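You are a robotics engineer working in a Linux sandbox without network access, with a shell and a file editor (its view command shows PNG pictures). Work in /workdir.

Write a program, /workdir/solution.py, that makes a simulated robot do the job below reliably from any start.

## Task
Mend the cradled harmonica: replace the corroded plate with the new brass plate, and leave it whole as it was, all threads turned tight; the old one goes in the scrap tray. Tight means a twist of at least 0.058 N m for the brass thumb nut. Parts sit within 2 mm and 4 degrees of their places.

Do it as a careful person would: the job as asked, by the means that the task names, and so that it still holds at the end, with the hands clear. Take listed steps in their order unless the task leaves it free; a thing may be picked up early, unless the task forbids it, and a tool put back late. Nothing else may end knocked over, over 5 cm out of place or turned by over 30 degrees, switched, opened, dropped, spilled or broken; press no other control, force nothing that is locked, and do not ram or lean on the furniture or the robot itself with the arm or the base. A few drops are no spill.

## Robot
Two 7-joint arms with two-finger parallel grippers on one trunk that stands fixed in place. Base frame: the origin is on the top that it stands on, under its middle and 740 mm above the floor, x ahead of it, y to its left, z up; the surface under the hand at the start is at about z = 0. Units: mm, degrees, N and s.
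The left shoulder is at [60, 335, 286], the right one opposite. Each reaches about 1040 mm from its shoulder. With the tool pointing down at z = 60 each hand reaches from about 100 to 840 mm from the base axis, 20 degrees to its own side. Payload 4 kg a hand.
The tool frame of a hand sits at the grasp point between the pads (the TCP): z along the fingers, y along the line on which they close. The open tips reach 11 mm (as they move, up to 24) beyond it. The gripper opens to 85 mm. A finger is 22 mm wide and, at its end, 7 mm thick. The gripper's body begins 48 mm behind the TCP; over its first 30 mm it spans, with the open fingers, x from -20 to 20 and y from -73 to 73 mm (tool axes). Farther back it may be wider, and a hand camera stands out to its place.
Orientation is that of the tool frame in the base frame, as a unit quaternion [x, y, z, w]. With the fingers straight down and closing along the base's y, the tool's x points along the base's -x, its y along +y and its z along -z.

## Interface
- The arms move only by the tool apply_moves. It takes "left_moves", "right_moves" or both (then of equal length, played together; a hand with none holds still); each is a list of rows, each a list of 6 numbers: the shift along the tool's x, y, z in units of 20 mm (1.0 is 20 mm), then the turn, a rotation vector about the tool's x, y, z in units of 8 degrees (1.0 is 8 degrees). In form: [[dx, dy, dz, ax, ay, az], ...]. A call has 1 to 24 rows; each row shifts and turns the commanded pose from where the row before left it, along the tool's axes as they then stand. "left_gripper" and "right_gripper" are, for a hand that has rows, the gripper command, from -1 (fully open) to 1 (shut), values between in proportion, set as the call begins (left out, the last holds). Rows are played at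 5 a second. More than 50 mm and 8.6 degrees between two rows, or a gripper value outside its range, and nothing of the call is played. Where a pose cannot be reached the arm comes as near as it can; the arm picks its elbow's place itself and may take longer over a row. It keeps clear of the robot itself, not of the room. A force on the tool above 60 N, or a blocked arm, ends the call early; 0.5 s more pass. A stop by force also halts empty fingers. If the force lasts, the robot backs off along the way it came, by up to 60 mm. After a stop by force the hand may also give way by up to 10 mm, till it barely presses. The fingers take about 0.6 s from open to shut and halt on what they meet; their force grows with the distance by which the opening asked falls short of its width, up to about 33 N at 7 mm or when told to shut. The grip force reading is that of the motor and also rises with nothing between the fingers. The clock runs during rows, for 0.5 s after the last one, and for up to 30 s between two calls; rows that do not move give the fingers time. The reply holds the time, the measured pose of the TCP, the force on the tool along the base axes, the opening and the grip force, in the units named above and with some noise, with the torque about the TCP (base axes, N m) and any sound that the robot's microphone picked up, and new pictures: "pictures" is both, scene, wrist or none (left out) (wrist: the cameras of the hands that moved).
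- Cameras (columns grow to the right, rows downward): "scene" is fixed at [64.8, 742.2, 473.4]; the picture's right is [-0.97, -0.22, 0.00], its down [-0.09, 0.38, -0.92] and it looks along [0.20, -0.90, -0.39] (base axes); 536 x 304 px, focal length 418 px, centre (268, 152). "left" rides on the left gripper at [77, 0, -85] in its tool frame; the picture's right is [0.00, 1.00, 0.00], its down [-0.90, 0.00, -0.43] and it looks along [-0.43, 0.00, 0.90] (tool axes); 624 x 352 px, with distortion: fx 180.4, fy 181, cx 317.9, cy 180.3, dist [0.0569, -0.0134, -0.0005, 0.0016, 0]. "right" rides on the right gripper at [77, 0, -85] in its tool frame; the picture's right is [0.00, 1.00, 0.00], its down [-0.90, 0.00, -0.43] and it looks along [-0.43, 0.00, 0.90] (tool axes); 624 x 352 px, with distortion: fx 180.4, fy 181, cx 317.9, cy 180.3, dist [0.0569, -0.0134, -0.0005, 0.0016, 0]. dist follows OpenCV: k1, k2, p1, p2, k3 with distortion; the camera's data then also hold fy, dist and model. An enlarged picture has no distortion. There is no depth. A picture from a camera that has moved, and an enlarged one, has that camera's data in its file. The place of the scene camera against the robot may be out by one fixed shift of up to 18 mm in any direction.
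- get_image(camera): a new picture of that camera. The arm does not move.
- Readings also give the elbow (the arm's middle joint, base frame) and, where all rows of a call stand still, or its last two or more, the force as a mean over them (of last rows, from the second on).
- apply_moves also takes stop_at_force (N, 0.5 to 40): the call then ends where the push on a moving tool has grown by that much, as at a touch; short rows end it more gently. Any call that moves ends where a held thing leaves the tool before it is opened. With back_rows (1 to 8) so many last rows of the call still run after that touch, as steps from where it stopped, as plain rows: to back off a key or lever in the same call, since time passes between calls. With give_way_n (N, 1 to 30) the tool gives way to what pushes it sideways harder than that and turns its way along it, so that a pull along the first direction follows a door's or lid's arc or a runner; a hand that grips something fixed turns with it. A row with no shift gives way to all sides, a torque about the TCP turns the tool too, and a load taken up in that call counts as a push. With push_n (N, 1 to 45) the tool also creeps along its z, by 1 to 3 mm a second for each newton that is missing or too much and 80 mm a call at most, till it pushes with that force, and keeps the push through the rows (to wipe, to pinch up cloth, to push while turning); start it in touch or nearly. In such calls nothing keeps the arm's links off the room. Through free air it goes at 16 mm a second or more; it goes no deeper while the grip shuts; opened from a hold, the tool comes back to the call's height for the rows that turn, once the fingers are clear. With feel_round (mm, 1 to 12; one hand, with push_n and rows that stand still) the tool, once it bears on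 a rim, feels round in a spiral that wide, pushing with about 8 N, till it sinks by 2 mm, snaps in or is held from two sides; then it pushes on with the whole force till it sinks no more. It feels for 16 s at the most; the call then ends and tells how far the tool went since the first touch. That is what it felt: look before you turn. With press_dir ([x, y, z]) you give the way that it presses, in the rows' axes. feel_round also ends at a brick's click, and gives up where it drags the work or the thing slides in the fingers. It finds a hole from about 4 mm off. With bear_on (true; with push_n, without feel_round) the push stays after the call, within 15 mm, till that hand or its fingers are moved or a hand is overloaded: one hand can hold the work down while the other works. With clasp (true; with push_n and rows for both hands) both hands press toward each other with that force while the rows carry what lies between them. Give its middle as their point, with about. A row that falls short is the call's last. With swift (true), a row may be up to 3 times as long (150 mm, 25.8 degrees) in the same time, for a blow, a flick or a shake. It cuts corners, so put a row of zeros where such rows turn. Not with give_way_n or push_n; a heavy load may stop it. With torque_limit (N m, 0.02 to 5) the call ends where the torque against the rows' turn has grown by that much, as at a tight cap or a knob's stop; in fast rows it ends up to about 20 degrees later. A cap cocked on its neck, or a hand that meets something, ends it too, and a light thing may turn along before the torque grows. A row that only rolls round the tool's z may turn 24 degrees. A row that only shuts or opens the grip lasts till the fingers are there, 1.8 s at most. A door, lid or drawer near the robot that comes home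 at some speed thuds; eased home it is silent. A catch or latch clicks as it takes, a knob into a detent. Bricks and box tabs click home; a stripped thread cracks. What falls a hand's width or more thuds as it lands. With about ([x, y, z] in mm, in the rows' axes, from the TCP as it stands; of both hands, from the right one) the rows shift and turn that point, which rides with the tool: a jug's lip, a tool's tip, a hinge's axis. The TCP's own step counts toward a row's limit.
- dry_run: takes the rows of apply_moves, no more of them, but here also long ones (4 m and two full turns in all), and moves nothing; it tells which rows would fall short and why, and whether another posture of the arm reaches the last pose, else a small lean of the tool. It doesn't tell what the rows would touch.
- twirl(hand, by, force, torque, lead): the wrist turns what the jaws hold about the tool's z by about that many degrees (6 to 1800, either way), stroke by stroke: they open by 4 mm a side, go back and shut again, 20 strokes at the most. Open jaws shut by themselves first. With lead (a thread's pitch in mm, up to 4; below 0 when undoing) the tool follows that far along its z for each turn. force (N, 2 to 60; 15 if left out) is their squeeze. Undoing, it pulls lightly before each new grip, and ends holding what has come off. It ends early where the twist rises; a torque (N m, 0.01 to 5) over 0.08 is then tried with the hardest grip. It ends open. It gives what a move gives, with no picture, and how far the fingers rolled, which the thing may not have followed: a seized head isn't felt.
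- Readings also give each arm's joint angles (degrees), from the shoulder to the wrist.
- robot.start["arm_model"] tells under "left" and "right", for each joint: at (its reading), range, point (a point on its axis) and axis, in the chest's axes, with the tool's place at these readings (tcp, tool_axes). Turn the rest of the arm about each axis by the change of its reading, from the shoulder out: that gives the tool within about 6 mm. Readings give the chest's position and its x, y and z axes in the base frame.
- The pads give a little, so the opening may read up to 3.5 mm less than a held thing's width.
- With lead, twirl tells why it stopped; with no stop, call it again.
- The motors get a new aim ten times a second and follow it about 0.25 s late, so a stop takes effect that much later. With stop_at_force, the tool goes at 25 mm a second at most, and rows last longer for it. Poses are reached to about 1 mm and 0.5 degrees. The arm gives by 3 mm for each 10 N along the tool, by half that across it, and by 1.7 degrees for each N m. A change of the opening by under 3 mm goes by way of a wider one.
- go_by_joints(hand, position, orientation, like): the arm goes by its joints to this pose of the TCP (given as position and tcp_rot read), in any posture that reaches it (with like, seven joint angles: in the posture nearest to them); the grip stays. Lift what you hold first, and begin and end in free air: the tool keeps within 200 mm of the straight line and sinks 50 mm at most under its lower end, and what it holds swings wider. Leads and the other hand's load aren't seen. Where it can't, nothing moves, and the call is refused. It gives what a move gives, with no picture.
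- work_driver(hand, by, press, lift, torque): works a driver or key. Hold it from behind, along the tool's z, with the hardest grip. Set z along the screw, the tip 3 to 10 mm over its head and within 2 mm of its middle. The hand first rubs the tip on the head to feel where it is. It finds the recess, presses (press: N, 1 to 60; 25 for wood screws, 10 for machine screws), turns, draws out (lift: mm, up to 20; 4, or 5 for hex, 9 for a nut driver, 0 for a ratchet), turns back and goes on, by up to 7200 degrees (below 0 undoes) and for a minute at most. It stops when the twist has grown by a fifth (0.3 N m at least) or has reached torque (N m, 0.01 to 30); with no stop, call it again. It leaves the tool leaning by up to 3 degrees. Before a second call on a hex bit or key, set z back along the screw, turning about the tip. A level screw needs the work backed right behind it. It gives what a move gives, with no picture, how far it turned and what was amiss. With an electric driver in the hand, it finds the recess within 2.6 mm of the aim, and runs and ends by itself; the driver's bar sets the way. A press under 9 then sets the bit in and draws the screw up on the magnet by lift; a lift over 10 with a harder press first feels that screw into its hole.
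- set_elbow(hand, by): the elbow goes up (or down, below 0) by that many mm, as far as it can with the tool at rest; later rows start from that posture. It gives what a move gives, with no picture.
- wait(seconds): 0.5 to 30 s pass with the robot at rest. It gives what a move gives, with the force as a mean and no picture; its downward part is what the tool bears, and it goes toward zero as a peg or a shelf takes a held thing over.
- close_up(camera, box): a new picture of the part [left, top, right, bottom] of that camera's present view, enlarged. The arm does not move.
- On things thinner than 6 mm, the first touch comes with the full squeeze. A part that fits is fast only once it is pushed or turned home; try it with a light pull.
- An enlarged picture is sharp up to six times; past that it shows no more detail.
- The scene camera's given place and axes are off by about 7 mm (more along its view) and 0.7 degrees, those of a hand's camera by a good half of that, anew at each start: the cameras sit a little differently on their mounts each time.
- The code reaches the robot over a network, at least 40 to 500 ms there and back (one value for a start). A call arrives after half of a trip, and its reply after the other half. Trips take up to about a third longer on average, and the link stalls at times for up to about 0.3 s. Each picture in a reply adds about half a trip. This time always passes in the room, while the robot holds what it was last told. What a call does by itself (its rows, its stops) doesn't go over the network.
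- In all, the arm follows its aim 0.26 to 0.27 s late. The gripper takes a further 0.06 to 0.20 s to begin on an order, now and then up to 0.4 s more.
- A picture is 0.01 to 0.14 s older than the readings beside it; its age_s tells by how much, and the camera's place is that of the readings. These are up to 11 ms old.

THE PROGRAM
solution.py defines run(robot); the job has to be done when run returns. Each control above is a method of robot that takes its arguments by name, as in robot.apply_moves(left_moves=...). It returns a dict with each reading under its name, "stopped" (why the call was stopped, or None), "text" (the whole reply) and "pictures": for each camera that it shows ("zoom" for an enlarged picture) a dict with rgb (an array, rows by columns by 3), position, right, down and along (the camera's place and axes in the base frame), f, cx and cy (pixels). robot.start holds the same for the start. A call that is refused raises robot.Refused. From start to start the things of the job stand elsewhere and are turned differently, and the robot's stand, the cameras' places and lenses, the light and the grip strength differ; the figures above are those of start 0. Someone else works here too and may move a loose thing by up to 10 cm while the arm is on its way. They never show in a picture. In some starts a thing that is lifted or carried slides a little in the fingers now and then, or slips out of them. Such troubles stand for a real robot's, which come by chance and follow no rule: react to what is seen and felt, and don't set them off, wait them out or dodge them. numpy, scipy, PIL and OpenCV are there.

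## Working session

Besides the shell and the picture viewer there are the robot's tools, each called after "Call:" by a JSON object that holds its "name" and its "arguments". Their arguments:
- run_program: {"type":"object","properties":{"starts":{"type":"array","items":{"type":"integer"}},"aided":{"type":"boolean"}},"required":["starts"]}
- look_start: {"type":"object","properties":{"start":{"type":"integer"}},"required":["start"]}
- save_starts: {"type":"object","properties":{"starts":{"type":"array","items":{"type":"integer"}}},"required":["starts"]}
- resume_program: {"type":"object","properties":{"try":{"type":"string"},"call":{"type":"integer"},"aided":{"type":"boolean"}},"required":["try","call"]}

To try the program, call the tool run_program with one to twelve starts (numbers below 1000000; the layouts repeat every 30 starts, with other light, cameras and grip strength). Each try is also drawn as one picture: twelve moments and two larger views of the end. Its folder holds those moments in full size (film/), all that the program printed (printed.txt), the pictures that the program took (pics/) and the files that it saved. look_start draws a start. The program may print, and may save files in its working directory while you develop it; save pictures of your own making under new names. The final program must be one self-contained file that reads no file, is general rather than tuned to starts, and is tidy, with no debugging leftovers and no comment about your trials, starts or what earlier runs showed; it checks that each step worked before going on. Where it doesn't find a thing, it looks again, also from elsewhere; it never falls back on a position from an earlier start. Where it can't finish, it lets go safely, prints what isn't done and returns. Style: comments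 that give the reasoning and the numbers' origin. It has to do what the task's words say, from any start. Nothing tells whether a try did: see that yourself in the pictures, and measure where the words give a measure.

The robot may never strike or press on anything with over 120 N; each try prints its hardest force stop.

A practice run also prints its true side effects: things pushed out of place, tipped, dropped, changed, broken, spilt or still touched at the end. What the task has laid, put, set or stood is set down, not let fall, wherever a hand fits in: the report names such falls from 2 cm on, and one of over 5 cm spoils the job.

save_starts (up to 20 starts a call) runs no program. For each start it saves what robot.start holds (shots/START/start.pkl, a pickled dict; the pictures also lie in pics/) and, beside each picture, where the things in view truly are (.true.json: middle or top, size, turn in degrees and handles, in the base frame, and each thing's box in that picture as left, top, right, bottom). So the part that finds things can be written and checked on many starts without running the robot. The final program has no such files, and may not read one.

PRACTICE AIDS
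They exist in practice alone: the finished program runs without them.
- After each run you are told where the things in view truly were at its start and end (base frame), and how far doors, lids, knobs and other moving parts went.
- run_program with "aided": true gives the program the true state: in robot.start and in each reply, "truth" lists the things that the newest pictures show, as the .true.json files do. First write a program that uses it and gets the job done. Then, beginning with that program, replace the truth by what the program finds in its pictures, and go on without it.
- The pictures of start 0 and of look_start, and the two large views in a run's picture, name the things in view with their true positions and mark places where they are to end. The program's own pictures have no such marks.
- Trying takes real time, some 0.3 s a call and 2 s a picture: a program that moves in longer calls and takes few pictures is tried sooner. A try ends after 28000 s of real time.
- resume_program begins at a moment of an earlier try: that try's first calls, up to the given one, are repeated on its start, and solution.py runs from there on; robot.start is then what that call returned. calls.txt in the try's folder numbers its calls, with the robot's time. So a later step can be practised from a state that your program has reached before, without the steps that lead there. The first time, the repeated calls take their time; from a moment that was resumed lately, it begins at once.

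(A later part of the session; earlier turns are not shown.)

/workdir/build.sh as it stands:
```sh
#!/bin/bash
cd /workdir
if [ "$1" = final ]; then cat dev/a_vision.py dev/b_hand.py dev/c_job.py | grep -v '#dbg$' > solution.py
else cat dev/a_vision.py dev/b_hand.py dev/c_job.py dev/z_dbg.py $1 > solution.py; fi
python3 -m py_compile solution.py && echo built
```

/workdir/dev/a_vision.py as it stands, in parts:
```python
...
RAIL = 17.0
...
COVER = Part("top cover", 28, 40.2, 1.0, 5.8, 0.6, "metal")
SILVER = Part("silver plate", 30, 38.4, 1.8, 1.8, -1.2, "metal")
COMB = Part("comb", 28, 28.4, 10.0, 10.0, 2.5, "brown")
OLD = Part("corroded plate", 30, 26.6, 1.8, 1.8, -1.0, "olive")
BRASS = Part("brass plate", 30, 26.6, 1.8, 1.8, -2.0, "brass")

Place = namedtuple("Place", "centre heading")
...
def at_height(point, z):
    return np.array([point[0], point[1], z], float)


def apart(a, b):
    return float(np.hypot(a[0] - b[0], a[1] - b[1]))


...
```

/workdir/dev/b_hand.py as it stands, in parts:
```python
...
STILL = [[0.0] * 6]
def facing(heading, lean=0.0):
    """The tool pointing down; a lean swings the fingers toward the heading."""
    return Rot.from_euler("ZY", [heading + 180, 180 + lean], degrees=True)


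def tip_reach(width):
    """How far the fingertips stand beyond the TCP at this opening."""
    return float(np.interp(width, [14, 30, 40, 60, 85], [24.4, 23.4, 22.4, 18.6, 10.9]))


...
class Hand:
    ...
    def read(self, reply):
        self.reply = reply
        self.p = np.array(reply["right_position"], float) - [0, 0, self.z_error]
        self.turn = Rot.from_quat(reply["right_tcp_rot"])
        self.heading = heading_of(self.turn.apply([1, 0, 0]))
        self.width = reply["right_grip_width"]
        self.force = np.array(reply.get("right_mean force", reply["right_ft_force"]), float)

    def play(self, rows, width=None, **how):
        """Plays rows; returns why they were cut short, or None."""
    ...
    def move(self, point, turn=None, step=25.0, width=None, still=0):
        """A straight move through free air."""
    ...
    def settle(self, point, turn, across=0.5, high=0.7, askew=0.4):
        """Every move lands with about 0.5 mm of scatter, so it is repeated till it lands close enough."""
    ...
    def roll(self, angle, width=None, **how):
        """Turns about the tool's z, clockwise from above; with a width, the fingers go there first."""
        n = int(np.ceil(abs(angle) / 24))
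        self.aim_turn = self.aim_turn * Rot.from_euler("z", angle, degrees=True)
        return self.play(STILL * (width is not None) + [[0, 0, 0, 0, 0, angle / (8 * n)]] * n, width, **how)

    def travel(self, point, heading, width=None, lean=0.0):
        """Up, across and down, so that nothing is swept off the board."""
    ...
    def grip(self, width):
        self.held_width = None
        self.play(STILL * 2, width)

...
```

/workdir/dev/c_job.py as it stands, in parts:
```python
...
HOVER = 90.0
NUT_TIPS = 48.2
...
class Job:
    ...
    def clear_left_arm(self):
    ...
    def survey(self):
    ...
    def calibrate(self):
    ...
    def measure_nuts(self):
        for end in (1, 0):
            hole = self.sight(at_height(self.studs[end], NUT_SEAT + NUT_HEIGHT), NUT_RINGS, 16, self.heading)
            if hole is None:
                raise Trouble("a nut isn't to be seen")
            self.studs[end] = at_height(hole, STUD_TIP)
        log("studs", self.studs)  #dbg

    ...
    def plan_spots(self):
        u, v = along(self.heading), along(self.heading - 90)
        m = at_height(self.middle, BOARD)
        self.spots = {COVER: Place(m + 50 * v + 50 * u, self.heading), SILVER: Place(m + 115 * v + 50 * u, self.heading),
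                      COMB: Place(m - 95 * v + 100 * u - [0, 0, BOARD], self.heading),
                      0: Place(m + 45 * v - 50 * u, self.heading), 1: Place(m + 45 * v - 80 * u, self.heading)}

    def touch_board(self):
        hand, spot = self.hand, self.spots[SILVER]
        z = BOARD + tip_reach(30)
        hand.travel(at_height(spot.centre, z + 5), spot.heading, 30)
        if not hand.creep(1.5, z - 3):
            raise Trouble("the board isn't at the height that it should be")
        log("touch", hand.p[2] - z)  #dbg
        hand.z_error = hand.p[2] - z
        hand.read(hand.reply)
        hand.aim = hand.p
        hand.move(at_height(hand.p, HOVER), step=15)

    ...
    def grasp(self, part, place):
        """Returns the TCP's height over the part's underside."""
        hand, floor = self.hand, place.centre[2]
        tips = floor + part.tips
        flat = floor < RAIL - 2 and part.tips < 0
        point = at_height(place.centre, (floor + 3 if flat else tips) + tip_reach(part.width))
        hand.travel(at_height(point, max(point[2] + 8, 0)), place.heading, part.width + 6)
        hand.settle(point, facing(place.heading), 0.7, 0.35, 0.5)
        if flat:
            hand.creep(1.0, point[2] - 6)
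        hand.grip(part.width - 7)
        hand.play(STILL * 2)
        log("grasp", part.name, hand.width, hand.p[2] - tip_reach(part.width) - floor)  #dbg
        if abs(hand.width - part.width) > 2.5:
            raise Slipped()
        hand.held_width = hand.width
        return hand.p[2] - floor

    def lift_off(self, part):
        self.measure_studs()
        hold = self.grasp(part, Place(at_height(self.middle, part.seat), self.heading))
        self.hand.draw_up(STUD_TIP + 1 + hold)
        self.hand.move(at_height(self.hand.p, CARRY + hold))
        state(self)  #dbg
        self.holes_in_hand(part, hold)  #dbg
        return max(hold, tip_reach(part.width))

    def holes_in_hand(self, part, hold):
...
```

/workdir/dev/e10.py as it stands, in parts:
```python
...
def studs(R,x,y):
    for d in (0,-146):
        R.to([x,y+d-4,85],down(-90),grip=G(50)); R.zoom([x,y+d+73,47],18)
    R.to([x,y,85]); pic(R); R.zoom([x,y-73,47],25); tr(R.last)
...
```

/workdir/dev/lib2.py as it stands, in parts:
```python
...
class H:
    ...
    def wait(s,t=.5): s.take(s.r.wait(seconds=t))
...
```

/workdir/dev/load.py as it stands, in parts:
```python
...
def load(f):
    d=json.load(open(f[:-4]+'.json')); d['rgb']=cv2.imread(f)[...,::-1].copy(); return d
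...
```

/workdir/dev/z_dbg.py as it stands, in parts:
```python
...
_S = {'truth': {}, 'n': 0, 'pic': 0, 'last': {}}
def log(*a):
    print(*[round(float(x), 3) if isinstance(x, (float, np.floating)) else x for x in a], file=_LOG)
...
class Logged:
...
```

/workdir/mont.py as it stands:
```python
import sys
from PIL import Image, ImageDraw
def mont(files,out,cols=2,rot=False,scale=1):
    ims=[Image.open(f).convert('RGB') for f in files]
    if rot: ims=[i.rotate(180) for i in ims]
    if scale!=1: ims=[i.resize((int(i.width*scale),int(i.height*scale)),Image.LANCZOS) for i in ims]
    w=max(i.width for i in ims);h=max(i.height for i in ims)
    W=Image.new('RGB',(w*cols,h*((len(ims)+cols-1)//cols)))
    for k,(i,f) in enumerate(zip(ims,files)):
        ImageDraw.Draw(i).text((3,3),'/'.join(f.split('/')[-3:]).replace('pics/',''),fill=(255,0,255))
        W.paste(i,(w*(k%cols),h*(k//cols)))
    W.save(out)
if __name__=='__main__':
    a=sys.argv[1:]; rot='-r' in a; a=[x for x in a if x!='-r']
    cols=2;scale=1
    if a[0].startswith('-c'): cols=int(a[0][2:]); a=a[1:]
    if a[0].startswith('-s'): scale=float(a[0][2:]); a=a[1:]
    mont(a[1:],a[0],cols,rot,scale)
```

```bash
cd /workdir && python3 - <<'E'
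s=open('dev/a_vision.py').read()
s=s.replace('30, 38.4, 1.8, 1.8, -1.2,','30, 38.4, 1.8, 1.8, -3.0,').replace('30, 26.6, 1.8, 1.8, -1.0,','30, 26.6, 1.8, 1.8, -3.0,').replace('30, 26.6, 1.8, 1.8, -2.0,','30, 26.6, 1.8, 1.8, -3.0,')
open('dev/a_vision.py','w').write(s)
s=open('dev/c_job.py').read()
a=s.index("        self.spots = {COVER: Place(m + 50"); b=s.index("    def touch_board")
s=s[:a]+"""        self.spots = {COVER: Place(m + 115 * v + 65 * u, self.heading),
                      SILVER: Place(m + 115 * v + 65 * u + [0, 0, COVER.top], self.heading),
                      COMB: Place(m + 55 * v + 65 * u, self.heading),
                      0: Place(m - 38 * v + 105 * u, 180), 1: Place(m - 38 * v - 105 * u, 180)}

"""+s[b:]
s=s.replace("hand, spot = self.hand, self.spots[SILVER]","hand, spot = self.hand, self.spots[COVER]")
s=s.replace("        return max(hold, tip_reach(part.width))\n","        return hold if part is not OLD else tip_reach(part.width)\n")
s=s.replace("flat = floor < RAIL - 2 and part.tips < 0","flat = False")
open('dev/c_job.py','w').write(s)
E
./build.sh
```

```text
built
```

Call:
{"name": "run_program", "arguments": {"starts": [6,9,10,11], "aided": true}}

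```text
start 6: the program crashed; ended at 449 s after 242 calls; force stops 0; side effects: none; picture: runs/024_start6/film.png
truly, at the start (base frame, mm): brass plate middle [212.0, -120.0, 18.0], turned -90.0 degrees; wooden comb middle [217.0, 95.0, 33.0], turned -90.0 degrees; silver plate middle [217.0, 95.0, 39.0], turned -90.0 degrees; top cover middle [217.0, 95.0, 43.0], turned -90.0 degrees; brass thumb nut middle [217.0, 168.0, 47.0], turned -90.0 degrees; brass thumb nut middle [217.0, 22.0, 47.0], turned -90.0 degrees; corroded plate middle [217.0, 95.0, 28.0], turned -90.0 degrees; harp scrap top [317.0, -115.0, 13.0], turned -90.0 degrees; harmonica leaflet middle [512.0, 150.0, 133.0], turned -88.0 degrees; scrap tray middle [317.0, -115.0, 19.0], turned -90.0 degrees; repair board middle [262.0, 95.0, 13.0], turned -90.0 degrees; lower cover middle [217.0, 95.0, 34.0], turned -90.0 degrees; blue plug middle [459.0, -278.0, 6.0], turned -90.0 degrees; blue plug middle [459.0, -323.0, 6.0], turned -90.0 degrees; blue patch lead middle [362.0, -301.0, 3.0]; red plug middle [459.0, 469.0, 6.0], turned -90.0 degrees
truly, at the end (base frame, mm): brass plate middle [217.0, 94.0, 28.0], turned -90.0 degrees; wooden comb middle [251.0, 115.0, 14.0], turned -88.0 degrees; silver plate middle [332.0, 162.0, 16.0], turned -90.0 degrees; top cover middle [332.0, 160.0, 12.0], turned -90.0 degrees; brass thumb nut middle [179.0, 201.0, 15.0], turned -113.0 degrees; brass thumb nut middle [178.0, -12.0, 15.0], turned -113.0 degrees; corroded plate middle [316.0, -115.0, 14.0], turned -90.0 degrees; harp scrap top [317.0, -115.0, 13.0], turned -90.0 degrees; repair board middle [262.0, 95.0, 13.0], turned -90.0 degrees; lower cover middle [217.0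, 94.0, 34.0], turned -90.0 degrees; harmonica leaflet middle [512.0, 150.0, 133.0], turned -88.0 degrees; scrap tray middle [317.0, -115.0, 19.0], turned -90.0 degrees; red t-shirt middle [347.0, 683.0, 48.0]; white tub middle [325.0, 675.0, 43.0], turned -90.0 degrees; red patch lead middle [362.0, 492.0, 3.0]; red plug middle [459.0, 469.0, 6.0], turned -90.0 degrees
Traceback (most recent call last):
  File "solution.py", line 690, in run
    Job(robot).mend()
    ~~~~~~~~~~~~~~~^^
  File "solution.py", line 682, in mend
    self.fit(part, self.fetch(part))
                   ~~~~~~~~~~^^^^^^
  File "solution.py", line 572, in fetch
    raise Trouble(f"the {part.name} isn't to be seen")
<run_path>.Trouble: the comb isn't to be seen

start 9: the program ran to its end; ended at 1067 s after 621 calls; force stops 0; side effects: none; picture: runs/024_start9/film.png
truly, at the start (base frame, mm): brass plate middle [212.0, -120.0, 18.0], turned -90.0 degrees; wooden comb middle [217.0, 95.0, 33.0], turned -90.0 degrees; silver plate middle [217.0, 95.0, 39.0], turned -90.0 degrees; top cover middle [217.0, 95.0, 43.0], turned -90.0 degrees; brass thumb nut middle [217.0, 168.0, 47.0], turned -90.0 degrees; brass thumb nut middle [217.0, 22.0, 47.0], turned -90.0 degrees; corroded plate middle [217.0, 95.0, 28.0], turned -90.0 degrees; harp scrap top [317.0, -115.0, 13.0], turned -90.0 degrees; harmonica leaflet middle [500.0, 96.0, 133.0], turned -90.0 degrees; scrap tray middle [317.0, -115.0, 19.0], turned -90.0 degrees; blue plug middle [459.0, -278.0, 6.0], turned -90.0 degrees; blue patch lead middle [362.0, -301.0, 3.0]; blue plug middle [459.0, -323.0, 6.0], turned -90.0 degrees; red plug middle [459.0, 469.0, 6.0], turned -90.0 degrees; repair board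 middle [262.0, 95.0, 13.0], turned -90.0 degrees; red plug middle [459.0, 514.0, 6.0], turned -90.0 degrees
truly, at the end (base frame, mm): brass plate middle [216.0, 96.0, 28.0], turned -90.0 degrees; wooden comb middle [217.0, 95.0, 33.0], turned -90.0 degrees; silver plate middle [217.0, 95.0, 39.0], turned -90.0 degrees; top cover middle [217.0, 95.0, 43.0], turned -90.0 degrees; brass thumb nut middle [216.0, 168.0, 47.0], turned -118.0 degrees; brass thumb nut middle [216.0, 22.0, 47.0], turned -94.0 degrees; corroded plate middle [316.0, -116.0, 14.0], turned -90.0 degrees; harp scrap top [316.0, -115.0, 13.0], turned -90.0 degrees; repair board middle [262.0, 95.0, 13.0], turned -90.0 degrees; harmonica leaflet middle [500.0, 96.0, 133.0], turned -90.0 degrees; scrap tray middle [316.0, -115.0, 19.0], turned -90.0 degrees; red t-shirt middle [347.0, 683.0, 48.0]; white tub middle [325.0, 675.0, 43.0], turned -90.0 degrees; red patch lead middle [362.0, 492.0, 3.0]; red plug middle [459.0, 514.0, 6.0], turned -90.0 degrees; red plug middle [459.0, 469.0, 6.0], turned -90.0 degrees

start 10: the program ran to its end; ended at 1114 s after 709 calls; force stops 0; side effects: none; picture: runs/024_start10/film.png
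truly, at the start (base frame, mm): brass plate middle [212.0, -120.0, 18.0], turned -90.0 degrees; wooden comb middle [217.0, 95.0, 33.0], turned -90.0 degrees; silver plate middle [217.0, 95.0, 39.0], turned -90.0 degrees; top cover middle [217.0, 95.0, 43.0], turned -90.0 degrees; brass thumb nut middle [217.0, 168.0, 47.0], turned -90.0 degrees; brass thumb nut middle [217.0, 22.0, 47.0], turned -90.0 degrees; corroded plate middle [217.0, 95.0, 28.0], turned -90.0 degrees; harp scrap top [317.0, -115.0, 13.0], turned -90.0 degrees; harmonica leaflet middle [483.0, 93.0, 133.0], turned -91.0 degrees; scrap tray middle [317.0, -115.0, 19.0], turned -90.0 degrees; blue plug middle [459.0, -278.0, 6.0], turned -90.0 degrees; repair board middle [262.0, 95.0, 13.0], turned -90.0 degrees; lower cover middle [217.0, 95.0, 34.0], turned -90.0 degrees; red plug middle [459.0, 468.0, 6.0], turned -90.0 degrees; blue plug middle [459.0, -324.0, 6.0], turned -90.0 degrees; blue patch lead middle [362.0, -301.0, 3.0]
truly, at the end (base frame, mm): brass plate middle [216.0, 95.0, 28.0], turned -90.0 degrees; wooden comb middle [217.0, 95.0, 33.0], turned -90.0 degrees; silver plate middle [216.0, 95.0, 39.0], turned -90.0 degrees; top cover middle [217.0, 95.0, 43.0], turned -90.0 degrees; brass thumb nut middle [217.0, 168.0, 46.0], turned -123.0 degrees; brass thumb nut middle [216.0, 22.0, 47.0], turned -87.0 degrees; corroded plate middle [311.0, -117.0, 14.0], turned -92.0 degrees; harp scrap top [314.0, -115.0, 13.0], turned -90.0 degrees; lower cover middle [216.0, 95.0, 34.0], turned -90.0 degrees; repair board middle [262.0, 95.0, 13.0], turned -90.0 degrees; harmonica leaflet middle [483.0, 93.0, 133.0], turned -91.0 degrees; scrap tray middle [314.0, -115.0, 19.0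], turned -90.0 degrees; red t-shirt middle [347.0, 683.0, 48.0]; white tub middle [325.0, 675.0, 43.0], turned -90.0 degrees; red patch lead middle [362.0, 492.0, 3.0]; red plug middle [459.0, 514.0, 6.0], turned -90.0 degrees

start 11: the program ran to its end; ended at 1113 s after 679 calls; force stops 0; side effects: none; picture: runs/024_start11/film.png
truly, at the start (base frame, mm): brass plate middle [212.0, -120.0, 18.0], turned -90.0 degrees; wooden comb middle [217.0, 95.0, 33.0], turned -90.0 degrees; silver plate middle [217.0, 95.0, 39.0], turned -90.0 degrees; top cover middle [217.0, 95.0, 43.0], turned -90.0 degrees; brass thumb nut middle [217.0, 168.0, 47.0], turned -90.0 degrees; brass thumb nut middle [217.0, 22.0, 47.0], turned -90.0 degrees; corroded plate middle [217.0, 95.0, 28.0], turned -90.0 degrees; harp scrap top [317.0, -115.0, 13.0], turned -90.0 degrees; harmonica leaflet middle [478.0, 81.0, 133.0], turned -91.0 degrees; scrap tray middle [317.0, -115.0, 19.0], turned -90.0 degrees; blue plug middle [459.0, -278.0, 6.0], turned -90.0 degrees; blue patch lead middle [362.0, -301.0, 3.0]; blue plug middle [459.0, -323.0, 6.0], turned -90.0 degrees; trackball ball middle [242.0, -304.0, 31.0], turned 69.0 degrees; small white dish middle [242.0, -304.0, 10.0], turned -111.0 degrees; repair board middle [262.0, 95.0, 13.0], turned -90.0 degrees
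truly, at the end (base frame, mm): brass plate middle [218.0, 96.0, 28.0], turned -90.0 degrees; wooden comb middle [218.0, 96.0, 33.0], turned -90.0 degrees; silver plate middle [218.0, 96.0, 39.0], turned -90.0 degrees; top cover middle [218.0, 95.0, 43.0], turned -90.0 degrees; brass thumb nut middle [218.0, 168.0, 46.0], turned -147.0 degrees; brass thumb nut middle [217.0, 22.0, 47.0], turned -90.0 degrees; corroded plate middle [316.0, -114.0, 14.0], turned -91.0 degrees; harp scrap top [317.0, -115.0, 13.0], turned -90.0 degrees; repair board middle [262.0, 95.0, 13.0], turned -90.0 degrees; harmonica leaflet middle [478.0, 81.0, 133.0], turned -91.0 degrees; scrap tray middle [317.0, -115.0, 19.0], turned -90.0 degrees; red t-shirt middle [347.0, 683.0, 48.0]; white tub middle [325.0, 675.0, 43.0], turned -90.0 degrees; red patch lead middle [362.0, 492.0, 3.0]; red plug middle [459.0, 469.0, 6.0], turned -90.0 degrees; red plug middle [459.0, 514.0, 6.0], turned -90.0 degrees
```

```bash
cd /workdir; for s in 6 9 10 11; do echo == $s; grep -v '^  #' runs/024_start$s/log.txt | grep  '^fit\|^nut\|^twist' | cut -c1-200 | tr '\n' ';' ; done
```

```text
== 6
fit brass plate 0.5 [-0.23 -0.84];== 9
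fit brass plate 0.1 [ 0.02 -0.38];fit comb -0.1 [-0.22 -0.05];fit silver plate 0.5 [-0.2   0.01];fit top cover -1.0 [0.27 0.06];nut in hand [ 0.24  0.21 15.8 ] 13.0;nut seen in hand [-0.25 -0.43 15.8 ];nut foot 45.1 [0.34 0.1 ];twist 0.006;twist 0.026 174.155 13.7;twist 0.028 168.294 13.7;twist 0.028 162.281 13.7;twist 0.028 156.347 13.7;twist 0.036 150.344 14.1;twist 0.018 144.254 14.1;twist -0.024 138.419 14.1;twist 0.0 132.098 13.6;twist -0.02 125.999 13.3;twist 0.036 120.098 13.3;twist 0.026 114.24 13.3;twist 0.06 108.299 13.3;twist 0.044 102.179 13.6;twist 0.05 96.162 13.6;nut in hand [ 0.37  0.59 16.1 ] 13.1;nut seen in hand [ 0.48 -0.75 16.1 ];nut foot 45.2 [ 0.07 -0.19];twist -0.016;twist 0.036 173.926 13.3;twist 0.032 167.94 13.3;twist 0.028 162.055 13.3;twist 0.03 156.234 13.3;twist 0.04 150.204 13.3;twist 0.052 143.891 13.3;twist 0.066 138.057 13.3;twist 0.056 131.842 13.3;twist 0.058 125.999 13.3;twist 0.062 119.9 13.7;twist 0.06 113.924 14.0;twist 0.032 107.979 14.0;twist 0.016 102.018 14.0;twist -0.036 96.0 13.6;== 10
fit brass plate 0.4 [ 0.18 -0.19];fit comb -0.7 [0.15 0.22];fit silver plate 0.2 [0.6  0.08];fit top cover -0.4 [ 0.34 -0.01];nut in hand [-0.17 -0.39 16.3 ] 12.7;nut seen in hand [-1.4  -0.95 16.3 ];nut foot 45.1 [ 0.77 -0.38];twist 0.0;twist 0.028 174.155 13.2;twist 0.02 168.066 13.2;twist 0.026 162.055 13.5;twist 0.018 155.875 13.5;twist 0.022 150.093 14.0;twist -0.012 144.253 14.0;twist -0.002 138.057 14.0;twist -0.016 131.947 13.7;twist -0.004 126.101 13.2;twist 0.036 120.254 13.2;twist 0.052 114.337 13.2;twist 0.044 108.392 13.6;twist 0.014 102.179 13.6;twist 0.0 95.915 14.1;nut in hand [-0.04 -0.18 15.8 ] 12.9;nut seen in hand [-0.94 -0.73 15.8 ];nut foot 45.0 [ 0.53 -0.16];twist 0.004;twist 0.018 174.155 13.1;twist 0.018 167.94 13.1;twist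 0.034 162.054 13.1;twist 0.03 156.098 13.1;twist 0.034 150.093 13.1;twist 0.048 144.253 13.1;twist 0.054 138.271 13.1;twist 0.038 131.994 13.1;twist 0.05 125.896 13.1;twist 0.07 119.999 13.1;twist 0.086 114.337 13.6;twist 0.048 107.979 14.0;twist 0.07 102.09 14.0;twist 0.004 96.162 14.0;== 11
fit brass plate 0.3 [-0.07 -0.15];fit comb -0.5 [-0.09  0.24];fit silver plate -0.3 [-0.38  0.28];fit top cover -0.6 [-0.1  -0.56];nut in hand [ 0.38  0.41 16.7 ] 12.9;nut seen in hand [-0.46  0.65 16.7 ];nut foot 45.3 [-0.22  0.8 ];twist -0.016;twist 0.022 174.384 13.6;twist 0.028 168.18 13.6;twist 0.036 162.394 13.6;twist 0.028 156.346 13.6;twist 0.026 150.093 13.8;twist 0.022 144.362 13.8;twist 0.014 138.418 13.8;twist -0.022 132.203 13.7;twist -0.018 126.153 13.7;twist 0.018 120.567 13.0;twist 0.034 114.495 13.0;twist 0.04 108.139 13.0;twist 0.032 102.34 13.6;twist 0.06 96.324 14.2;nut in hand [ 0.43  0.11 16.3 ] 12.8;nut seen in hand [-0.97  0.33 16.3 ];nut foot 45.3 [-0.64  0.1 ];twist -0.025;twist 0.01 174.155 12.8;twist 0.016 168.18 12.8;twist 0.026 162.168 12.8;twist 0.046 155.875 12.8;twist 0.036 149.982 12.8;twist 0.03 144.109 12.8;twist 0.024 137.802 12.8;twist 0.04 131.994 12.8;twist 0.062 125.999 12.8;twist 0.06 120.254 13.5;twist 0.084 114.24 13.5;twist 0.076 108.232 13.5;twist 0.078 102.09 13.5;twist 0.082 96.162 13.5;
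```

```bash
cd /workdir && python3 - <<'E'
import re
for s in (9,11):
    L=open(f'runs/024_start{s}/log.txt').read().split('\n')
    i=[k for k,l in enumerate(L) if l.startswith('nut foot')][1 if s==11 else 0]
    print('=====',s)
    n=0
    for l in L[i:]:
        if l.startswith('TRUE'):
            m=re.findall(r'brasn \[21[^|]*',l)
            if m: print('   T:',m)
        elif 'torque' in l or 'push_n' in l: print(re.sub(r'\{.*?\}','',l)[:230])
        elif l.startswith('twist'):
            print(l); n+=1
            if n==15: break
E
```

```text
===== 9
   T: ['brasn [216, 22, 51] y-45 t0 z[45, 56] ']
  #349 t628 n14  p [216.2  22.   71. ] h-67.6 F [-0.1 -0.8  2.4] T [-0.02, 0.01, -0.01] w 13.0 g 20.8 
   T: ['brasn [216, 22, 50] y0 t1 z[45, 56] ']
  #354 t642 n14  p [216.   21.9  72.4] h-67.3 F [0.7 0.  0.1] T [0.02, -0.04, -0.01] w 12.7 g 18.2 
   T: ['brasn [216, 22, 51] y46 t1 z[45, 57] ']
  #358 t654 n14  p [216.2  22.4  73.1] h-67.2 F [ 0.7  0.6 -0.3] T [0.0, -0.03, 0.0] w 12.8 g 17.8 
   T: ['brasn [216, 22, 50] y91 t0 z[45, 56] ']
  #361 t666 n14  p [216.3  21.8  72.3] h-67.7 F [ 0.1 -0.5  0.9] T [0.03, 0.01, -0.03] w 12.9 g 18.8 
   T: ['brasn [216, 22, 49] y135 t0 z[43, 55] ']
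  #364 t678 n14  p [216.6  22.9  72.2] h-67.4 F [-0.5  0.4 -0.2] T [0.01, 0.02, -0.01] w 12.9 g 18.2 
   T: ['brasn [217, 23, 48] y-179 t0 z[43, 54] ']
  #369 t691 n14  p [216.5  22.   72.7] h-67.4 F [ 0.5 -0.2  0. ] T [0.05, -0.02, 0.01] w 13.1 g 18.7 
   T: ['brasn [217, 22, 48] y-134 t0 z[42, 54] ']
  #372 t703 n14  p [216.1  22.2  71.5] h-36.0 F [ 0.5 -0.7 -0.9] T [-0.01, -0.03, -0.04] w 12.5 g 19.3 ['stopped in row 13 (right hand): the torque grew by the amount asked; the commanded pose is now the measured one']
   T: ['brasn [217, 22, 47] y-58 t0 z[41, 52] ']
twist 0.006
twist 0.026 174.155 13.7
   T: ['brasn [216, 23, 47] y-64 t0 z[41, 52] ']
twist 0.028 168.294 13.7
   T: ['brasn [216, 23, 47] y-70 t0 z[41, 52] ']
twist 0.028 162.281 13.7
   T: ['brasn [216, 23, 47] y-76 t0 z[41, 52] ']
twist 0.028 156.347 13.7
   T: ['brasn [216, 22, 47] y-80 t2 z[41, 53] ']
twist 0.036 150.344 14.1
   T: ['brasn [216, 22, 47] y-80 t1 z[41, 52] ']
twist 0.018 144.254 14.1
   T: ['brasn [216, 22, 47] y-81 t1 z[41, 52] ']
twist -0.024 138.419 14.1
   T: ['brasn [216, 22, 47] y-81 t0 z[41, 52] ']
twist 0.0 132.098 13.6
twist -0.02 125.999 13.3
   T: ['brasn [217, 22, 47] y-80 t0 z[41, 52] ']
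twist 0.036 120.098 13.3
   T: ['brasn [217, 22, 47] y-81 t0 z[41, 52] ']
twist 0.026 114.24 13.3
   T: ['brasn [216, 22, 47] y-85 t0 z[41, 52] ']
twist 0.06 108.299 13.3
   T: ['brasn [216, 22, 47] y-90 t0 z[41, 52]']
twist 0.044 102.179 13.6
   T: ['brasn [216, 22, 47] y-94 t0 z[41, 52] ']
twist 0.05 96.162 13.6
===== 11
   T: ['brasn [218, 168, 51] y-45 t0 z[45, 56] ', 'brasn [218, 22, 47] y-90 t0 z[41, 52] ']
  #553 t914 n14  p [217.8 167.   71.9] h-67.8 F [-0.7 -1.   2.8] T [-0.02, 0.02, -0.01] w 12.8 g 19.2 
   T: ['brasn [217, 22, 47] y-90 t0 z[41, 52] ', 'brasn [218, 168, 50] y0 t0 z[45, 56]']
  #558 t928 n14  p [217.9 169.   72.3] h-67.7 F [-0.7  0.2  0.1] T [-0.03, -0.01, 0.0] w 12.7 g 15.5 
   T: ['brasn [217, 22, 47] y-90 t1 z[41, 52] ', 'brasn [218, 168, 51] y45 t1 z[45, 56] ']
  #564 t943 n14  p [217.9 168.5  73.2] h-67.6 F [ 0.5 -1.1  0. ] T [-0.01, -0.03, 0.05] w 12.8 g 14.8 
   T: ['brasn [217, 21, 47] y-90 t1 z[41, 52] ', 'brasn [218, 167, 50] y90 t1 z[45, 56] ']
  #568 t956 n14  p [217.1 168.9  73. ] h-67.6 F [ 0.4 -0.1  0.7] T [-0.03, 0.01, 0.0] w 12.8 g 15.8 
   T: ['brasn [217, 169, 50] y135 t1 z[44, 56] ', 'brasn [217, 23, 47] y-90 t1 z[41, 52] ']
  #573 t970 n14  p [218.  167.8  72.6] h-68.0 F [ 1.8 -1.5  0. ] T [-0.05, 0.0, -0.02] w 12.7 g 14.5 
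   T: ['brasn [217, 23, 47] y-90 t0 z[41, 52] ', 'brasn [218, 169, 48] y-180 t0 z[43, 54] ']
  #578 t984 n14  p [217.4 168.2  72.9] h-67.6 F [ 0.3 -0.5 -0.5] T [-0.03, 0.01, 0.0] w 12.8 g 15.2 
   T: ['brasn [217, 169, 48] y-134 t1 z[43, 54] ', 'brasn [217, 23, 47] y-90 t1 z[41, 52] ']
  #581 t996 n14  p [217.  168.   72.3] h-44.8 F [-0.7  1.4  0.4] T [-0.06, -0.01, 0.03] w 12.7 g 15.8 ['stopped in row 14 (right hand): the torque grew by the amount asked; the commanded pose is now the measured one']
   T: ['brasn [217, 169, 47] y-67 t0 z[41, 52] ', 'brasn [218, 23, 47] y-90 t0 z[41, 52] ']
twist -0.025
   T: ['brasn [217, 168, 47] y-67 t0 z[41, 52] ', 'brasn [218, 22, 47] y-90 t0 z[41, 52] ']
twist 0.01 174.155 12.8
   T: ['brasn [217, 22, 47] y-90 t0 z[41, 52] ', 'brasn [218, 168, 47] y-73 t0 z[41, 52] ']
twist 0.016 168.18 12.8
   T: ['brasn [218, 168, 47] y-79 t0 z[41, 52] ']
twist 0.026 162.168 12.8
   T: ['brasn [218, 168, 47] y-85 t0 z[41, 52] ']
twist 0.046 155.875 12.8
   T: ['brasn [218, 168, 47] y-91 t0 z[41, 52]']
twist 0.036 149.982 12.8
   T: ['brasn [218, 168, 47] y-97 t0 z[41, 52]']
twist 0.03 144.109 12.8
   T: ['brasn [218, 168, 47] y-103 t0 z[41, 52]']
twist 0.024 137.802 12.8
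   T: ['brasn [218, 168, 47] y-109 t0 z[41, 52]']
twist 0.04 131.994 12.8
   T: ['brasn [218, 168, 47] y-115 t0 z[41, 52]']
twist 0.062 125.999 12.8
   T: ['brasn [218, 168, 47] y-120 t0 z[41, 52]']
twist 0.06 120.254 13.5
   T: ['brasn [218, 168, 47] y-125 t0 z[41, 52]']
twist 0.084 114.24 13.5
   T: ['brasn [218, 168, 47] y-131 t0 z[42, 53] ']
twist 0.076 108.232 13.5
   T: ['brasn [218, 168, 47] y-136 t0 z[41, 52] ']
twist 0.078 102.09 13.5
   T: ['brasn [218, 168, 46] y-142 t0 z[41, 52]']
twist 0.082 96.162 13.5
```

```bash
cd /workdir && cat > dev/x3.py <<'E'

def true_of(name):
    return [x for x in _S['truth'] if name in x['name']]

def run(robot):
    robot = Logged(robot)
    job = Job(robot); hand = job.hand
    job.clear_left_arm(); job.survey(); job.calibrate(); job.measure_nuts()
    def yaw(end):
        hand.play(STILL, pictures="wrist")
        return [x['yaw'] for x in true_of('nut') if apart(x['centre'], job.studs[end]) < 10]
    def series(n):
        out = []
        for _ in range(n):
            hand.read(robot.wait(seconds=0.5)); out.append(hand.reply['right_torque'][2])
        return np.array(out)
    end = 1
    point = at_height(job.studs[end], NUT_TIPS - 2 + tip_reach(14))
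    hand.travel(at_height(point, HOVER), 90, 22)
    hand.settle(point, facing(90), 0.4, 0.7, 1.0)
    log('== zero', series(16).mean())
    hand.grip(0)
    for i in range(4):
        hand.roll(-22.5)
        s = series(8); log('== undo', yaw(end), 'h %.0f' % hand.heading, 'twist %.3f' % s.mean(), hand.width, hand.reply['right_grasp_force'])
    for i in range(17):
        hand.play([[0, 0, 0, 0, 0, 0.25]] * 5); hand.aim_turn = hand.turn
        first = hand.reply['right_torque'][2]
        s = series(12); log('== do', yaw(end), 'h %.0f' % hand.heading, 'first', first, 'twist %.3f %.3f' % (s[:6].mean(), s[6:].mean()), hand.width, hand.reply['right_grasp_force'])
    hand.grip(24)
    hand.move(at_height(hand.p, HOVER))
    end = 0
    point = at_height(job.studs[end], NUT_TIPS - 2 + tip_reach(14))
    hand.travel(at_height(point, HOVER), 90, 22)
    hand.settle(point, facing(90), 0.4, 0.7, 1.0)
    hand.grip(0); hand.roll(-90); hand.grip(22); hand.roll(90)
    for kw in (dict(torque=0.058), dict(torque=0.058), dict(torque=0.079), dict(torque=0.09), dict(torque=0.12), dict(torque=0.2), dict(torque=0.5)):
        r = robot.twirl(hand="right", by=180, force=60, **kw)
        hand.read(r); hand.aim, hand.aim_turn = hand.p, hand.turn
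        log('== twirl', kw, [x[:300] for x in r['text'].split('\n') if x and not x.startswith(('left_', 'right_', 'clock', 'chest', 'left joints', 'right joints'))], 'h %.0f' % hand.heading, yaw(end))
    hand.move(at_height(hand.p, HOVER))
E
./build.sh dev/x3.py
```

```text
built
```

Call:
{"name": "run_program", "arguments": {"starts": [0,3,4], "aided": true}}

```text
start 0: the program ran to its end; ended at 566 s after 360 calls; force stops 0; side effects: none; picture: runs/025_start0/film.png
truly, at the start (base frame, mm): brass plate middle [212.0, -120.0, 18.0], turned -90.0 degrees; wooden comb middle [217.0, 95.0, 33.0], turned -90.0 degrees; silver plate middle [217.0, 95.0, 39.0], turned -90.0 degrees; top cover middle [217.0, 95.0, 43.0], turned -90.0 degrees; brass thumb nut middle [217.0, 168.0, 47.0], turned -90.0 degrees; brass thumb nut middle [217.0, 22.0, 47.0], turned -90.0 degrees; corroded plate middle [217.0, 95.0, 28.0], turned -90.0 degrees; harp scrap top [317.0, -115.0, 13.0], turned -90.0 degrees; scrap tray middle [317.0, -115.0, 19.0], turned -90.0 degrees; harmonica leaflet middle [505.0, 90.0, 133.0], turned -97.0 degrees; repair board middle [262.0, 95.0, 13.0], turned -90.0 degrees; blue plug middle [459.0, -278.0, 6.0], turned -90.0 degrees; blue patch lead middle [362.0, -301.0, 3.0]; trackball ball middle [214.0, -299.0, 31.0], turned 101.0 degrees; blue plug middle [459.0, -323.0, 6.0], turned -90.0 degrees; small white dish middle [214.0, -299.0, 10.0], turned -79.0 degrees
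truly, at the end (base frame, mm): brass plate middle [212.0, -120.0, 18.0], turned -90.0 degrees; wooden comb middle [217.0, 94.0, 33.0], turned -90.0 degrees; silver plate middle [217.0, 94.0, 39.0], turned -90.0 degrees; top cover middle [217.0, 94.0, 43.0], turned -90.0 degrees; brass thumb nut middle [217.0, 167.0, 46.0], turned -174.0 degrees; brass thumb nut middle [217.0, 21.0, 47.0], turned -145.0 degrees; corroded plate middle [217.0, 94.0, 28.0], turned -90.0 degrees; harp scrap top [317.0, -115.0, 13.0], turned -90.0 degrees; lower cover middle [217.0, 94.0, 34.0], turned -90.0 degrees; repair board middle [262.0, 95.0, 13.0], turned -90.0 degrees; harmonica leaflet middle [505.0, 90.0, 133.0], turned -97.0 degrees; scrap tray middle [317.0, -115.0, 19.0], turned -90.0 degrees; red t-shirt middle [347.0, 683.0, 48.0]; white tub middle [325.0, 675.0, 43.0], turned -90.0 degrees; red patch lead middle [362.0, 492.0, 3.0]; red plug middle [459.0, 469.0, 6.0], turned -90.0 degrees

start 3: the program ran to its end; ended at 558 s after 370 calls; force stops 0; side effects: none; picture: runs/025_start3/film.png
truly, at the start (base frame, mm): brass plate middle [212.0, -120.0, 18.0], turned -90.0 degrees; wooden comb middle [217.0, 95.0, 33.0], turned -90.0 degrees; silver plate middle [217.0, 95.0, 39.0], turned -90.0 degrees; top cover middle [217.0, 95.0, 43.0], turned -90.0 degrees; brass thumb nut middle [217.0, 22.0, 47.0], turned -90.0 degrees; corroded plate middle [217.0, 95.0, 28.0], turned -90.0 degrees; harp scrap top [317.0, -115.0, 13.0], turned -90.0 degrees; harmonica leaflet middle [514.0, 189.0, 133.0], turned -86.0 degrees; scrap tray middle [317.0, -115.0, 19.0], turned -90.0 degrees; red plug middle [459.0, 468.0, 6.0], turned -90.0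 degrees; blue plug middle [459.0, -278.0, 6.0], turned -90.0 degrees; red plug middle [459.0, 514.0, 6.0], turned -90.0 degrees; blue plug middle [459.0, -324.0, 6.0], turned -90.0 degrees; blue patch lead middle [362.0, -301.0, 3.0]; red patch lead middle [362.0, 492.0, 3.0]; trackball ball middle [209.0, -282.0, 31.0], turned 83.0 degrees
truly, at the end (base frame, mm): brass plate middle [211.0, -120.0, 18.0], turned -90.0 degrees; wooden comb middle [217.0, 95.0, 33.0], turned -90.0 degrees; silver plate middle [217.0, 95.0, 39.0], turned -90.0 degrees; top cover middle [217.0, 95.0, 43.0], turned -90.0 degrees; brass thumb nut middle [217.0, 168.0, 46.0], turned 166.0 degrees; brass thumb nut middle [216.0, 22.0, 47.0], turned -146.0 degrees; corroded plate middle [217.0, 95.0, 28.0], turned -90.0 degrees; harp scrap top [316.0, -115.0, 13.0], turned -90.0 degrees; lower cover middle [217.0, 95.0, 34.0], turned -90.0 degrees; repair board middle [262.0, 95.0, 13.0], turned -90.0 degrees; harmonica leaflet middle [514.0, 189.0, 133.0], turned -86.0 degrees; scrap tray middle [316.0, -115.0, 19.0], turned -90.0 degrees; red t-shirt middle [347.0, 683.0, 48.0]; white tub middle [325.0, 675.0, 43.0], turned -90.0 degrees; red patch lead middle [362.0, 492.0, 3.0]; red plug middle [459.0, 514.0, 6.0], turned -90.0 degrees

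start 4: the program ran to its end; ended at 537 s after 364 calls; force stops 0; side effects: none; picture: runs/025_start4/film.png
truly, at the start (base frame, mm): brass plate middle [212.0, -120.0, 18.0], turned -90.0 degrees; top cover middle [217.0, 95.0, 43.0], turned -90.0 degrees; harp scrap top [317.0, -115.0, 13.0], turned -90.0 degrees; harmonica leaflet middle [503.0, -17.0, 133.0], turned -87.0 degrees; scrap tray middle [317.0, -115.0, 19.0], turned -90.0 degrees; blue plug middle [459.0, -278.0, 6.0], turned -90.0 degrees; red plug middle [459.0, 468.0, 6.0], turned -90.0 degrees; blue patch lead middle [362.0, -301.0, 3.0]; blue plug middle [459.0, -324.0, 6.0], turned -90.0 degrees; red plug middle [459.0, 514.0, 6.0], turned -90.0 degrees; trackball ball middle [222.0, -296.0, 31.0], turned 90.0 degrees; red patch lead middle [362.0, 492.0, 3.0]; small white dish middle [222.0, -296.0, 10.0], turned -90.0 degrees; repair board middle [262.0, 95.0, 13.0], turned -90.0 degrees; green t-shirt middle [319.0, -489.0, 50.0]; white tub middle [325.0, -485.0, 43.0], turned -90.0 degrees
truly, at the end (base frame, mm): wooden comb middle [217.0, 95.0, 33.0], turned -90.0 degrees; silver plate middle [217.0, 95.0, 39.0], turned -90.0 degrees; top cover middle [217.0, 95.0, 43.0], turned -90.0 degrees; brass thumb nut middle [218.0, 168.0, 46.0], turned 170.0 degrees; corroded plate middle [217.0, 95.0, 28.0], turned -90.0 degrees; harp scrap top [317.0, -115.0, 13.0], turned -90.0 degrees; lower cover middle [217.0, 95.0, 34.0], turned -90.0 degrees; repair board middle [262.0, 95.0, 13.0], turned -90.0 degrees; scrap tray middle [317.0, -115.0, 19.0], turned -90.0 degrees; red t-shirt middle [347.0, 683.0, 48.0]; harmonica leaflet middle [503.0, -17.0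, 133.0], turned -87.0 degrees; white tub middle [325.0, 675.0, 43.0], turned -90.0 degrees; red patch lead middle [362.0, 492.0, 3.0]; red plug middle [459.0, 514.0, 6.0], turned -90.0 degrees; red plug middle [459.0, 468.0, 6.0], turned -90.0 degrees
```

```bash
cd /workdir; grep '^==' runs/025_start0/log.txt runs/025_start3/log.txt runs/025_start4/log.txt -h
```

```text
== zero 0.001
== undo [-67.0] h 112 twist 0.005 14.2 32.4
== undo [-45.0] h 135 twist 0.000 14.2 32.7
== undo [-22.0] h 158 twist -0.013 14.2 32.9
== undo [0.0] h 180 twist 0.000 14.2 33.5
== do [-10.0] h 170 first -0.06 twist 0.002 0.015 14.2 32.9
== do [-20.0] h 160 first 0.05 twist -0.007 -0.015 14.2 32.8
== do [-30.0] h 150 first 0.01 twist -0.008 0.010 14.2 32.5
== do [-40.0] h 140 first 0.02 twist 0.013 0.008 14.2 33.0
== do [-50.0] h 130 first 0.01 twist -0.007 -0.002 14.2 33.2
== do [-60.0] h 120 first 0.01 twist -0.005 0.007 14.2 32.2
== do [-70.0] h 110 first 0.0 twist 0.007 0.012 14.2 32.6
== do [-80.0] h 100 first 0.02 twist -0.007 0.002 14.2 33.2
== do [-90.0] h 90 first -0.05 twist -0.005 -0.003 14.2 32.6
== do [-100.0] h 80 first 0.02 twist 0.013 0.022 14.2 33.1
== do [-109.0] h 70 first 0.03 twist 0.012 -0.002 14.2 32.8
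== do [-117.0] h 60 first 0.07 twist 0.028 0.015 14.2 33.1
== do [-117.0] h 50 first 0.0 twist -0.002 -0.018 13.6 32.7
== do [-118.0] h 40 first 0.05 twist 0.040 -0.002 12.9 32.6
== do [-126.0] h 30 first 0.05 twist 0.023 0.025 12.9 33.1
== do [-136.0] h 20 first 0.06 twist 0.037 0.038 13.4 32.8
== do [-145.0] h 10 first 0.19 twist 0.043 0.052 13.4 32.4
== twirl {'torque': 0.058} ['fingers rolled: 95.0', 'strokes: 3', 'stopped: the twist at the wrist rose to the torque asked for'] h 34 [-117.0]
== twirl {'torque': 0.058} ['fingers rolled: 1.0', 'strokes: 2', 'stopped: the twist at the wrist rose to the torque asked for'] h 30 [-127.0]
== twirl {'torque': 0.079} ['fingers rolled: 1.0', 'strokes: 2', 'stopped: the twist at the wrist rose to the torque asked for'] h 27 [-131.0]
== twirl {'torque': 0.09} ['fingers rolled: 1.0', 'strokes: 2', 'stopped: the twist at the wrist rose to the torque asked for'] h 23 [-135.0]
== twirl {'torque': 0.12} ['fingers rolled: 2.0', 'strokes: 2', 'stopped: the twist at the wrist rose to the torque asked for'] h 17 [-141.0]
== twirl {'torque': 0.2} ['fingers rolled: 17.0', 'strokes: 2', 'stopped: the twist at the wrist rose to the torque asked for'] h -7 [-162.0]
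== twirl {'torque': 0.5} ['fingers rolled: 180.0', 'strokes: 3'] h -7 [-174.0]
== zero 0.004
== undo [-68.0] h 112 twist 0.003 14.0 41.2
== undo [-45.0] h 135 twist 0.000 14.0 40.8
== undo [-23.0] h 157 twist -0.007 14.0 40.9
== undo [-1.0] h 180 twist 0.000 14.0 40.8
== do [-10.0] h 170 first 0.01 twist 0.003 0.007 14.0 41.0
== do [-21.0] h 160 first 0.01 twist -0.012 -0.005 14.0 41.2
== do [-31.0] h 150 first -0.02 twist 0.010 0.005 14.0 41.4
== do [-41.0] h 140 first 0.03 twist -0.007 -0.002 14.0 40.8
== do [-51.0] h 130 first 0.0 twist -0.005 0.007 14.0 41.1
== do [-61.0] h 120 first -0.01 twist -0.008 -0.003 14.0 40.2
== do [-70.0] h 110 first 0.0 twist -0.005 0.012 14.0 41.3
== do [-81.0] h 100 first 0.01 twist -0.007 0.012 14.0 41.0
== do [-91.0] h 90 first 0.03 twist 0.025 0.012 14.0 40.9
== do [-101.0] h 80 first 0.0 twist 0.000 -0.003 14.0 41.0
== do [-111.0] h 70 first 0.03 twist 0.013 0.015 14.0 40.6
== do [-121.0] h 60 first 0.08 twist 0.027 0.018 14.0 40.4
== do [-130.0] h 50 first 0.07 twist 0.023 0.002 14.0 40.7
== do [-137.0] h 40 first 0.09 twist 0.010 -0.007 14.0 40.8
== do [-137.0] h 30 first 0.03 twist -0.035 -0.012 13.7 40.9
== do [-138.0] h 20 first 0.09 twist 0.023 0.013 12.9 41.0
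== do [-146.0] h 10 first 0.09 twist 0.043 0.038 12.9 40.7
== twirl {'torque': 0.058} ['fingers rolled: 97.0', 'strokes: 4', 'stopped: the twist at the wrist rose to the torque asked for'] h 32 [-113.0]
== twirl {'torque': 0.058} ['fingers rolled: 2.0', 'strokes: 2', 'stopped: the twist at the wrist rose to the torque asked for'] h 28 [-125.0]
== twirl {'torque': 0.079} ['fingers rolled: 2.0', 'strokes: 2', 'stopped: the twist at the wrist rose to the torque asked for'] h 24 [-133.0]
== twirl {'torque': 0.09} ['fingers rolled: 2.0', 'strokes: 2', 'stopped: the twist at the wrist rose to the torque asked for'] h 22 [-135.0]
== twirl {'torque': 0.12} ['fingers rolled: 2.0', 'strokes: 2', 'stopped: the twist at the wrist rose to the torque asked for'] h 17 [-140.0]
== twirl {'torque': 0.2} ['fingers rolled: 2.0', 'strokes: 2', 'stopped: the twist at the wrist rose to the torque asked for'] h -0 [-158.0]
== twirl {'torque': 0.5} ['fingers rolled: 180.0', 'strokes: 3'] h -0 [166.0]
== zero -0.005
== undo [-67.0] h 112 twist -0.003 13.8 40.6
== undo [-45.0] h 135 twist 0.009 13.8 40.6
== undo [-22.0] h 157 twist 0.008 13.8 40.7
== undo [0.0] h 180 twist -0.004 13.8 41.3
== do [-10.0] h 170 first 0.0 twist 0.018 0.013 13.8 40.9
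== do [-20.0] h 160 first 0.02 twist -0.012 -0.007 13.8 40.7
== do [-30.0] h 150 first 0.0 twist -0.002 -0.007 13.8 40.7
== do [-40.0] h 140 first -0.01 twist 0.017 0.007 13.8 40.9
== do [-49.0] h 130 first 0.02 twist -0.003 -0.002 13.8 40.8
== do [-60.0] h 120 first -0.01 twist 0.005 0.007 13.8 41.3
== do [-70.0] h 110 first 0.0 twist 0.003 -0.012 13.8 40.5
== do [-80.0] h 100 first 0.06 twist 0.003 -0.007 13.8 41.1
== do [-89.0] h 90 first 0.06 twist 0.017 0.007 13.8 41.0
== do [-99.0] h 80 first 0.04 twist 0.000 0.000 13.8 41.1
== do [-109.0] h 70 first 0.06 twist 0.010 -0.002 13.8 40.7
== do [-119.0] h 60 first 0.12 twist 0.007 -0.008 13.8 40.4
== do [-129.0] h 50 first 0.1 twist 0.005 0.008 13.8 40.8
== do [-131.0] h 40 first 0.02 twist -0.005 0.000 13.7 41.0
== do [-131.0] h 30 first 0.01 twist -0.010 -0.018 13.5 40.7
== do [-137.0] h 20 first 0.09 twist 0.032 0.032 12.5 40.9
== do [-146.0] h 10 first 0.09 twist 0.052 0.035 13.3 40.7
== twirl {'torque': 0.058} ['fingers rolled: 87.0', 'strokes: 2', 'stopped: the twist at the wrist rose to the torque asked for'] h 25 [-106.0]
== twirl {'torque': 0.058} ['fingers rolled: 2.0', 'strokes: 2', 'stopped: the twist at the wrist rose to the torque asked for'] h 22 [-109.0]
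== twirl {'torque': 0.079} ['fingers rolled: 2.0', 'strokes: 2', 'stopped: the twist at the wrist rose to the torque asked for'] h 13 [-120.0]
== twirl {'torque': 0.09} ['fingers rolled: 2.0', 'strokes: 2', 'stopped: the twist at the wrist rose to the torque asked for'] h 6 [-128.0]
== twirl {'torque': 0.12} ['fingers rolled: 16.0', 'strokes: 2', 'stopped: the twist at the wrist rose to the torque asked for'] h -21 [-133.0]
== twirl {'torque': 0.2} ['fingers rolled: 17.0', 'strokes: 2', 'stopped: the twist at the wrist rose to the torque asked for'] h -48 [-161.0]
== twirl {'torque': 0.5} ['fingers rolled: 180.0', 'strokes: 2'] h 252 [170.0]
```

```bash
cd /workdir && python3 - <<'E'
import pickle
s=pickle.load(open('shots/0/start.pkl','rb'))
for j in s['arm_model']['right']['joints'] if 'joints' in s['arm_model']['right'] else s['arm_model']['right']: print(j)
E
ls runs/024_start9/pics | grep zoom.png | tr '\n' ' '; grep -n "lying" -B6 runs/024_start9/log.txt | grep close_up
```

```text
at
range
point
axis
slides
tcp
tool_axes
013_zoom.png 017_zoom.png 021_zoom.png 025_zoom.png 027_zoom.png 030_zoom.png 032_zoom.png 035_zoom.png 038_zoom.png 041_zoom.png 160_zoom.png 162_zoom.png 172_zoom.png 173_zoom.png 181_zoom.png 185_zoom.png 196_zoom.png 197_zoom.png 206_zoom.png 208_zoom.png 222_zoom.png 223_zoom.png 232_zoom.png 234_zoom.png 250_zoom.png 251_zoom.png 260_zoom.png 261_zoom.png 270_zoom.png 272_zoom.png 273_zoom.png 274_zoom.png 290_zoom.png 291_zoom.png 303_zoom.png 305_zoom.png 306_zoom.png 307_zoom.png 319_zoom.png 320_zoom.png 330_zoom.png 332_zoom.png 333_zoom.png 334_zoom.png 353_zoom.png 354_zoom.png 364_zoom.png 366_zoom.png 367_zoom.png 368_zoom.png 378_zoom.png 388_zoom.png 389_zoom.png 524_zoom.png 536_zoom.png 537_zoom.png 300-  #220 close_up [267, 66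, 371, 138]
302-  #221 close_up [265, 201, 369, 273]
346-  #249 close_up [266, 66, 370, 138]
348-  #250 close_up [266, 201, 370, 273]
390-  #276 close_up [265, 67, 369, 139]
392-  #277 close_up [265, 199, 369, 271]
440-  #309 close_up [265, 64, 369, 136]
442-  #310 close_up [265, 196, 369, 268]
```

```bash
cd /workdir && python3 - <<'E'
import pickle
s=pickle.load(open('shots/0/start.pkl','rb'))
print(s['arm_model']['right']['range'])
E
P=runs/024_start9/pics; python3 mont.py -c4 -s0.6 pics/m.png $P/041_zoom.png $P/260_zoom.png $P/261_zoom.png $P/290_zoom.png $P/319_zoom.png $P/320_zoom.png $P/353_zoom.png $P/222_zoom.png $P/250_zoom.png $P/273_zoom.png $P/274_zoom.png $P/378_zoom.png
```

```text
[[-175.0, 175.0], [-126.0, 126.0], [-175.0, 175.0], [2.0, 145.0], [-175.0, 175.0], [-117.0, 117.0], [-175.0, 175.0]]
```

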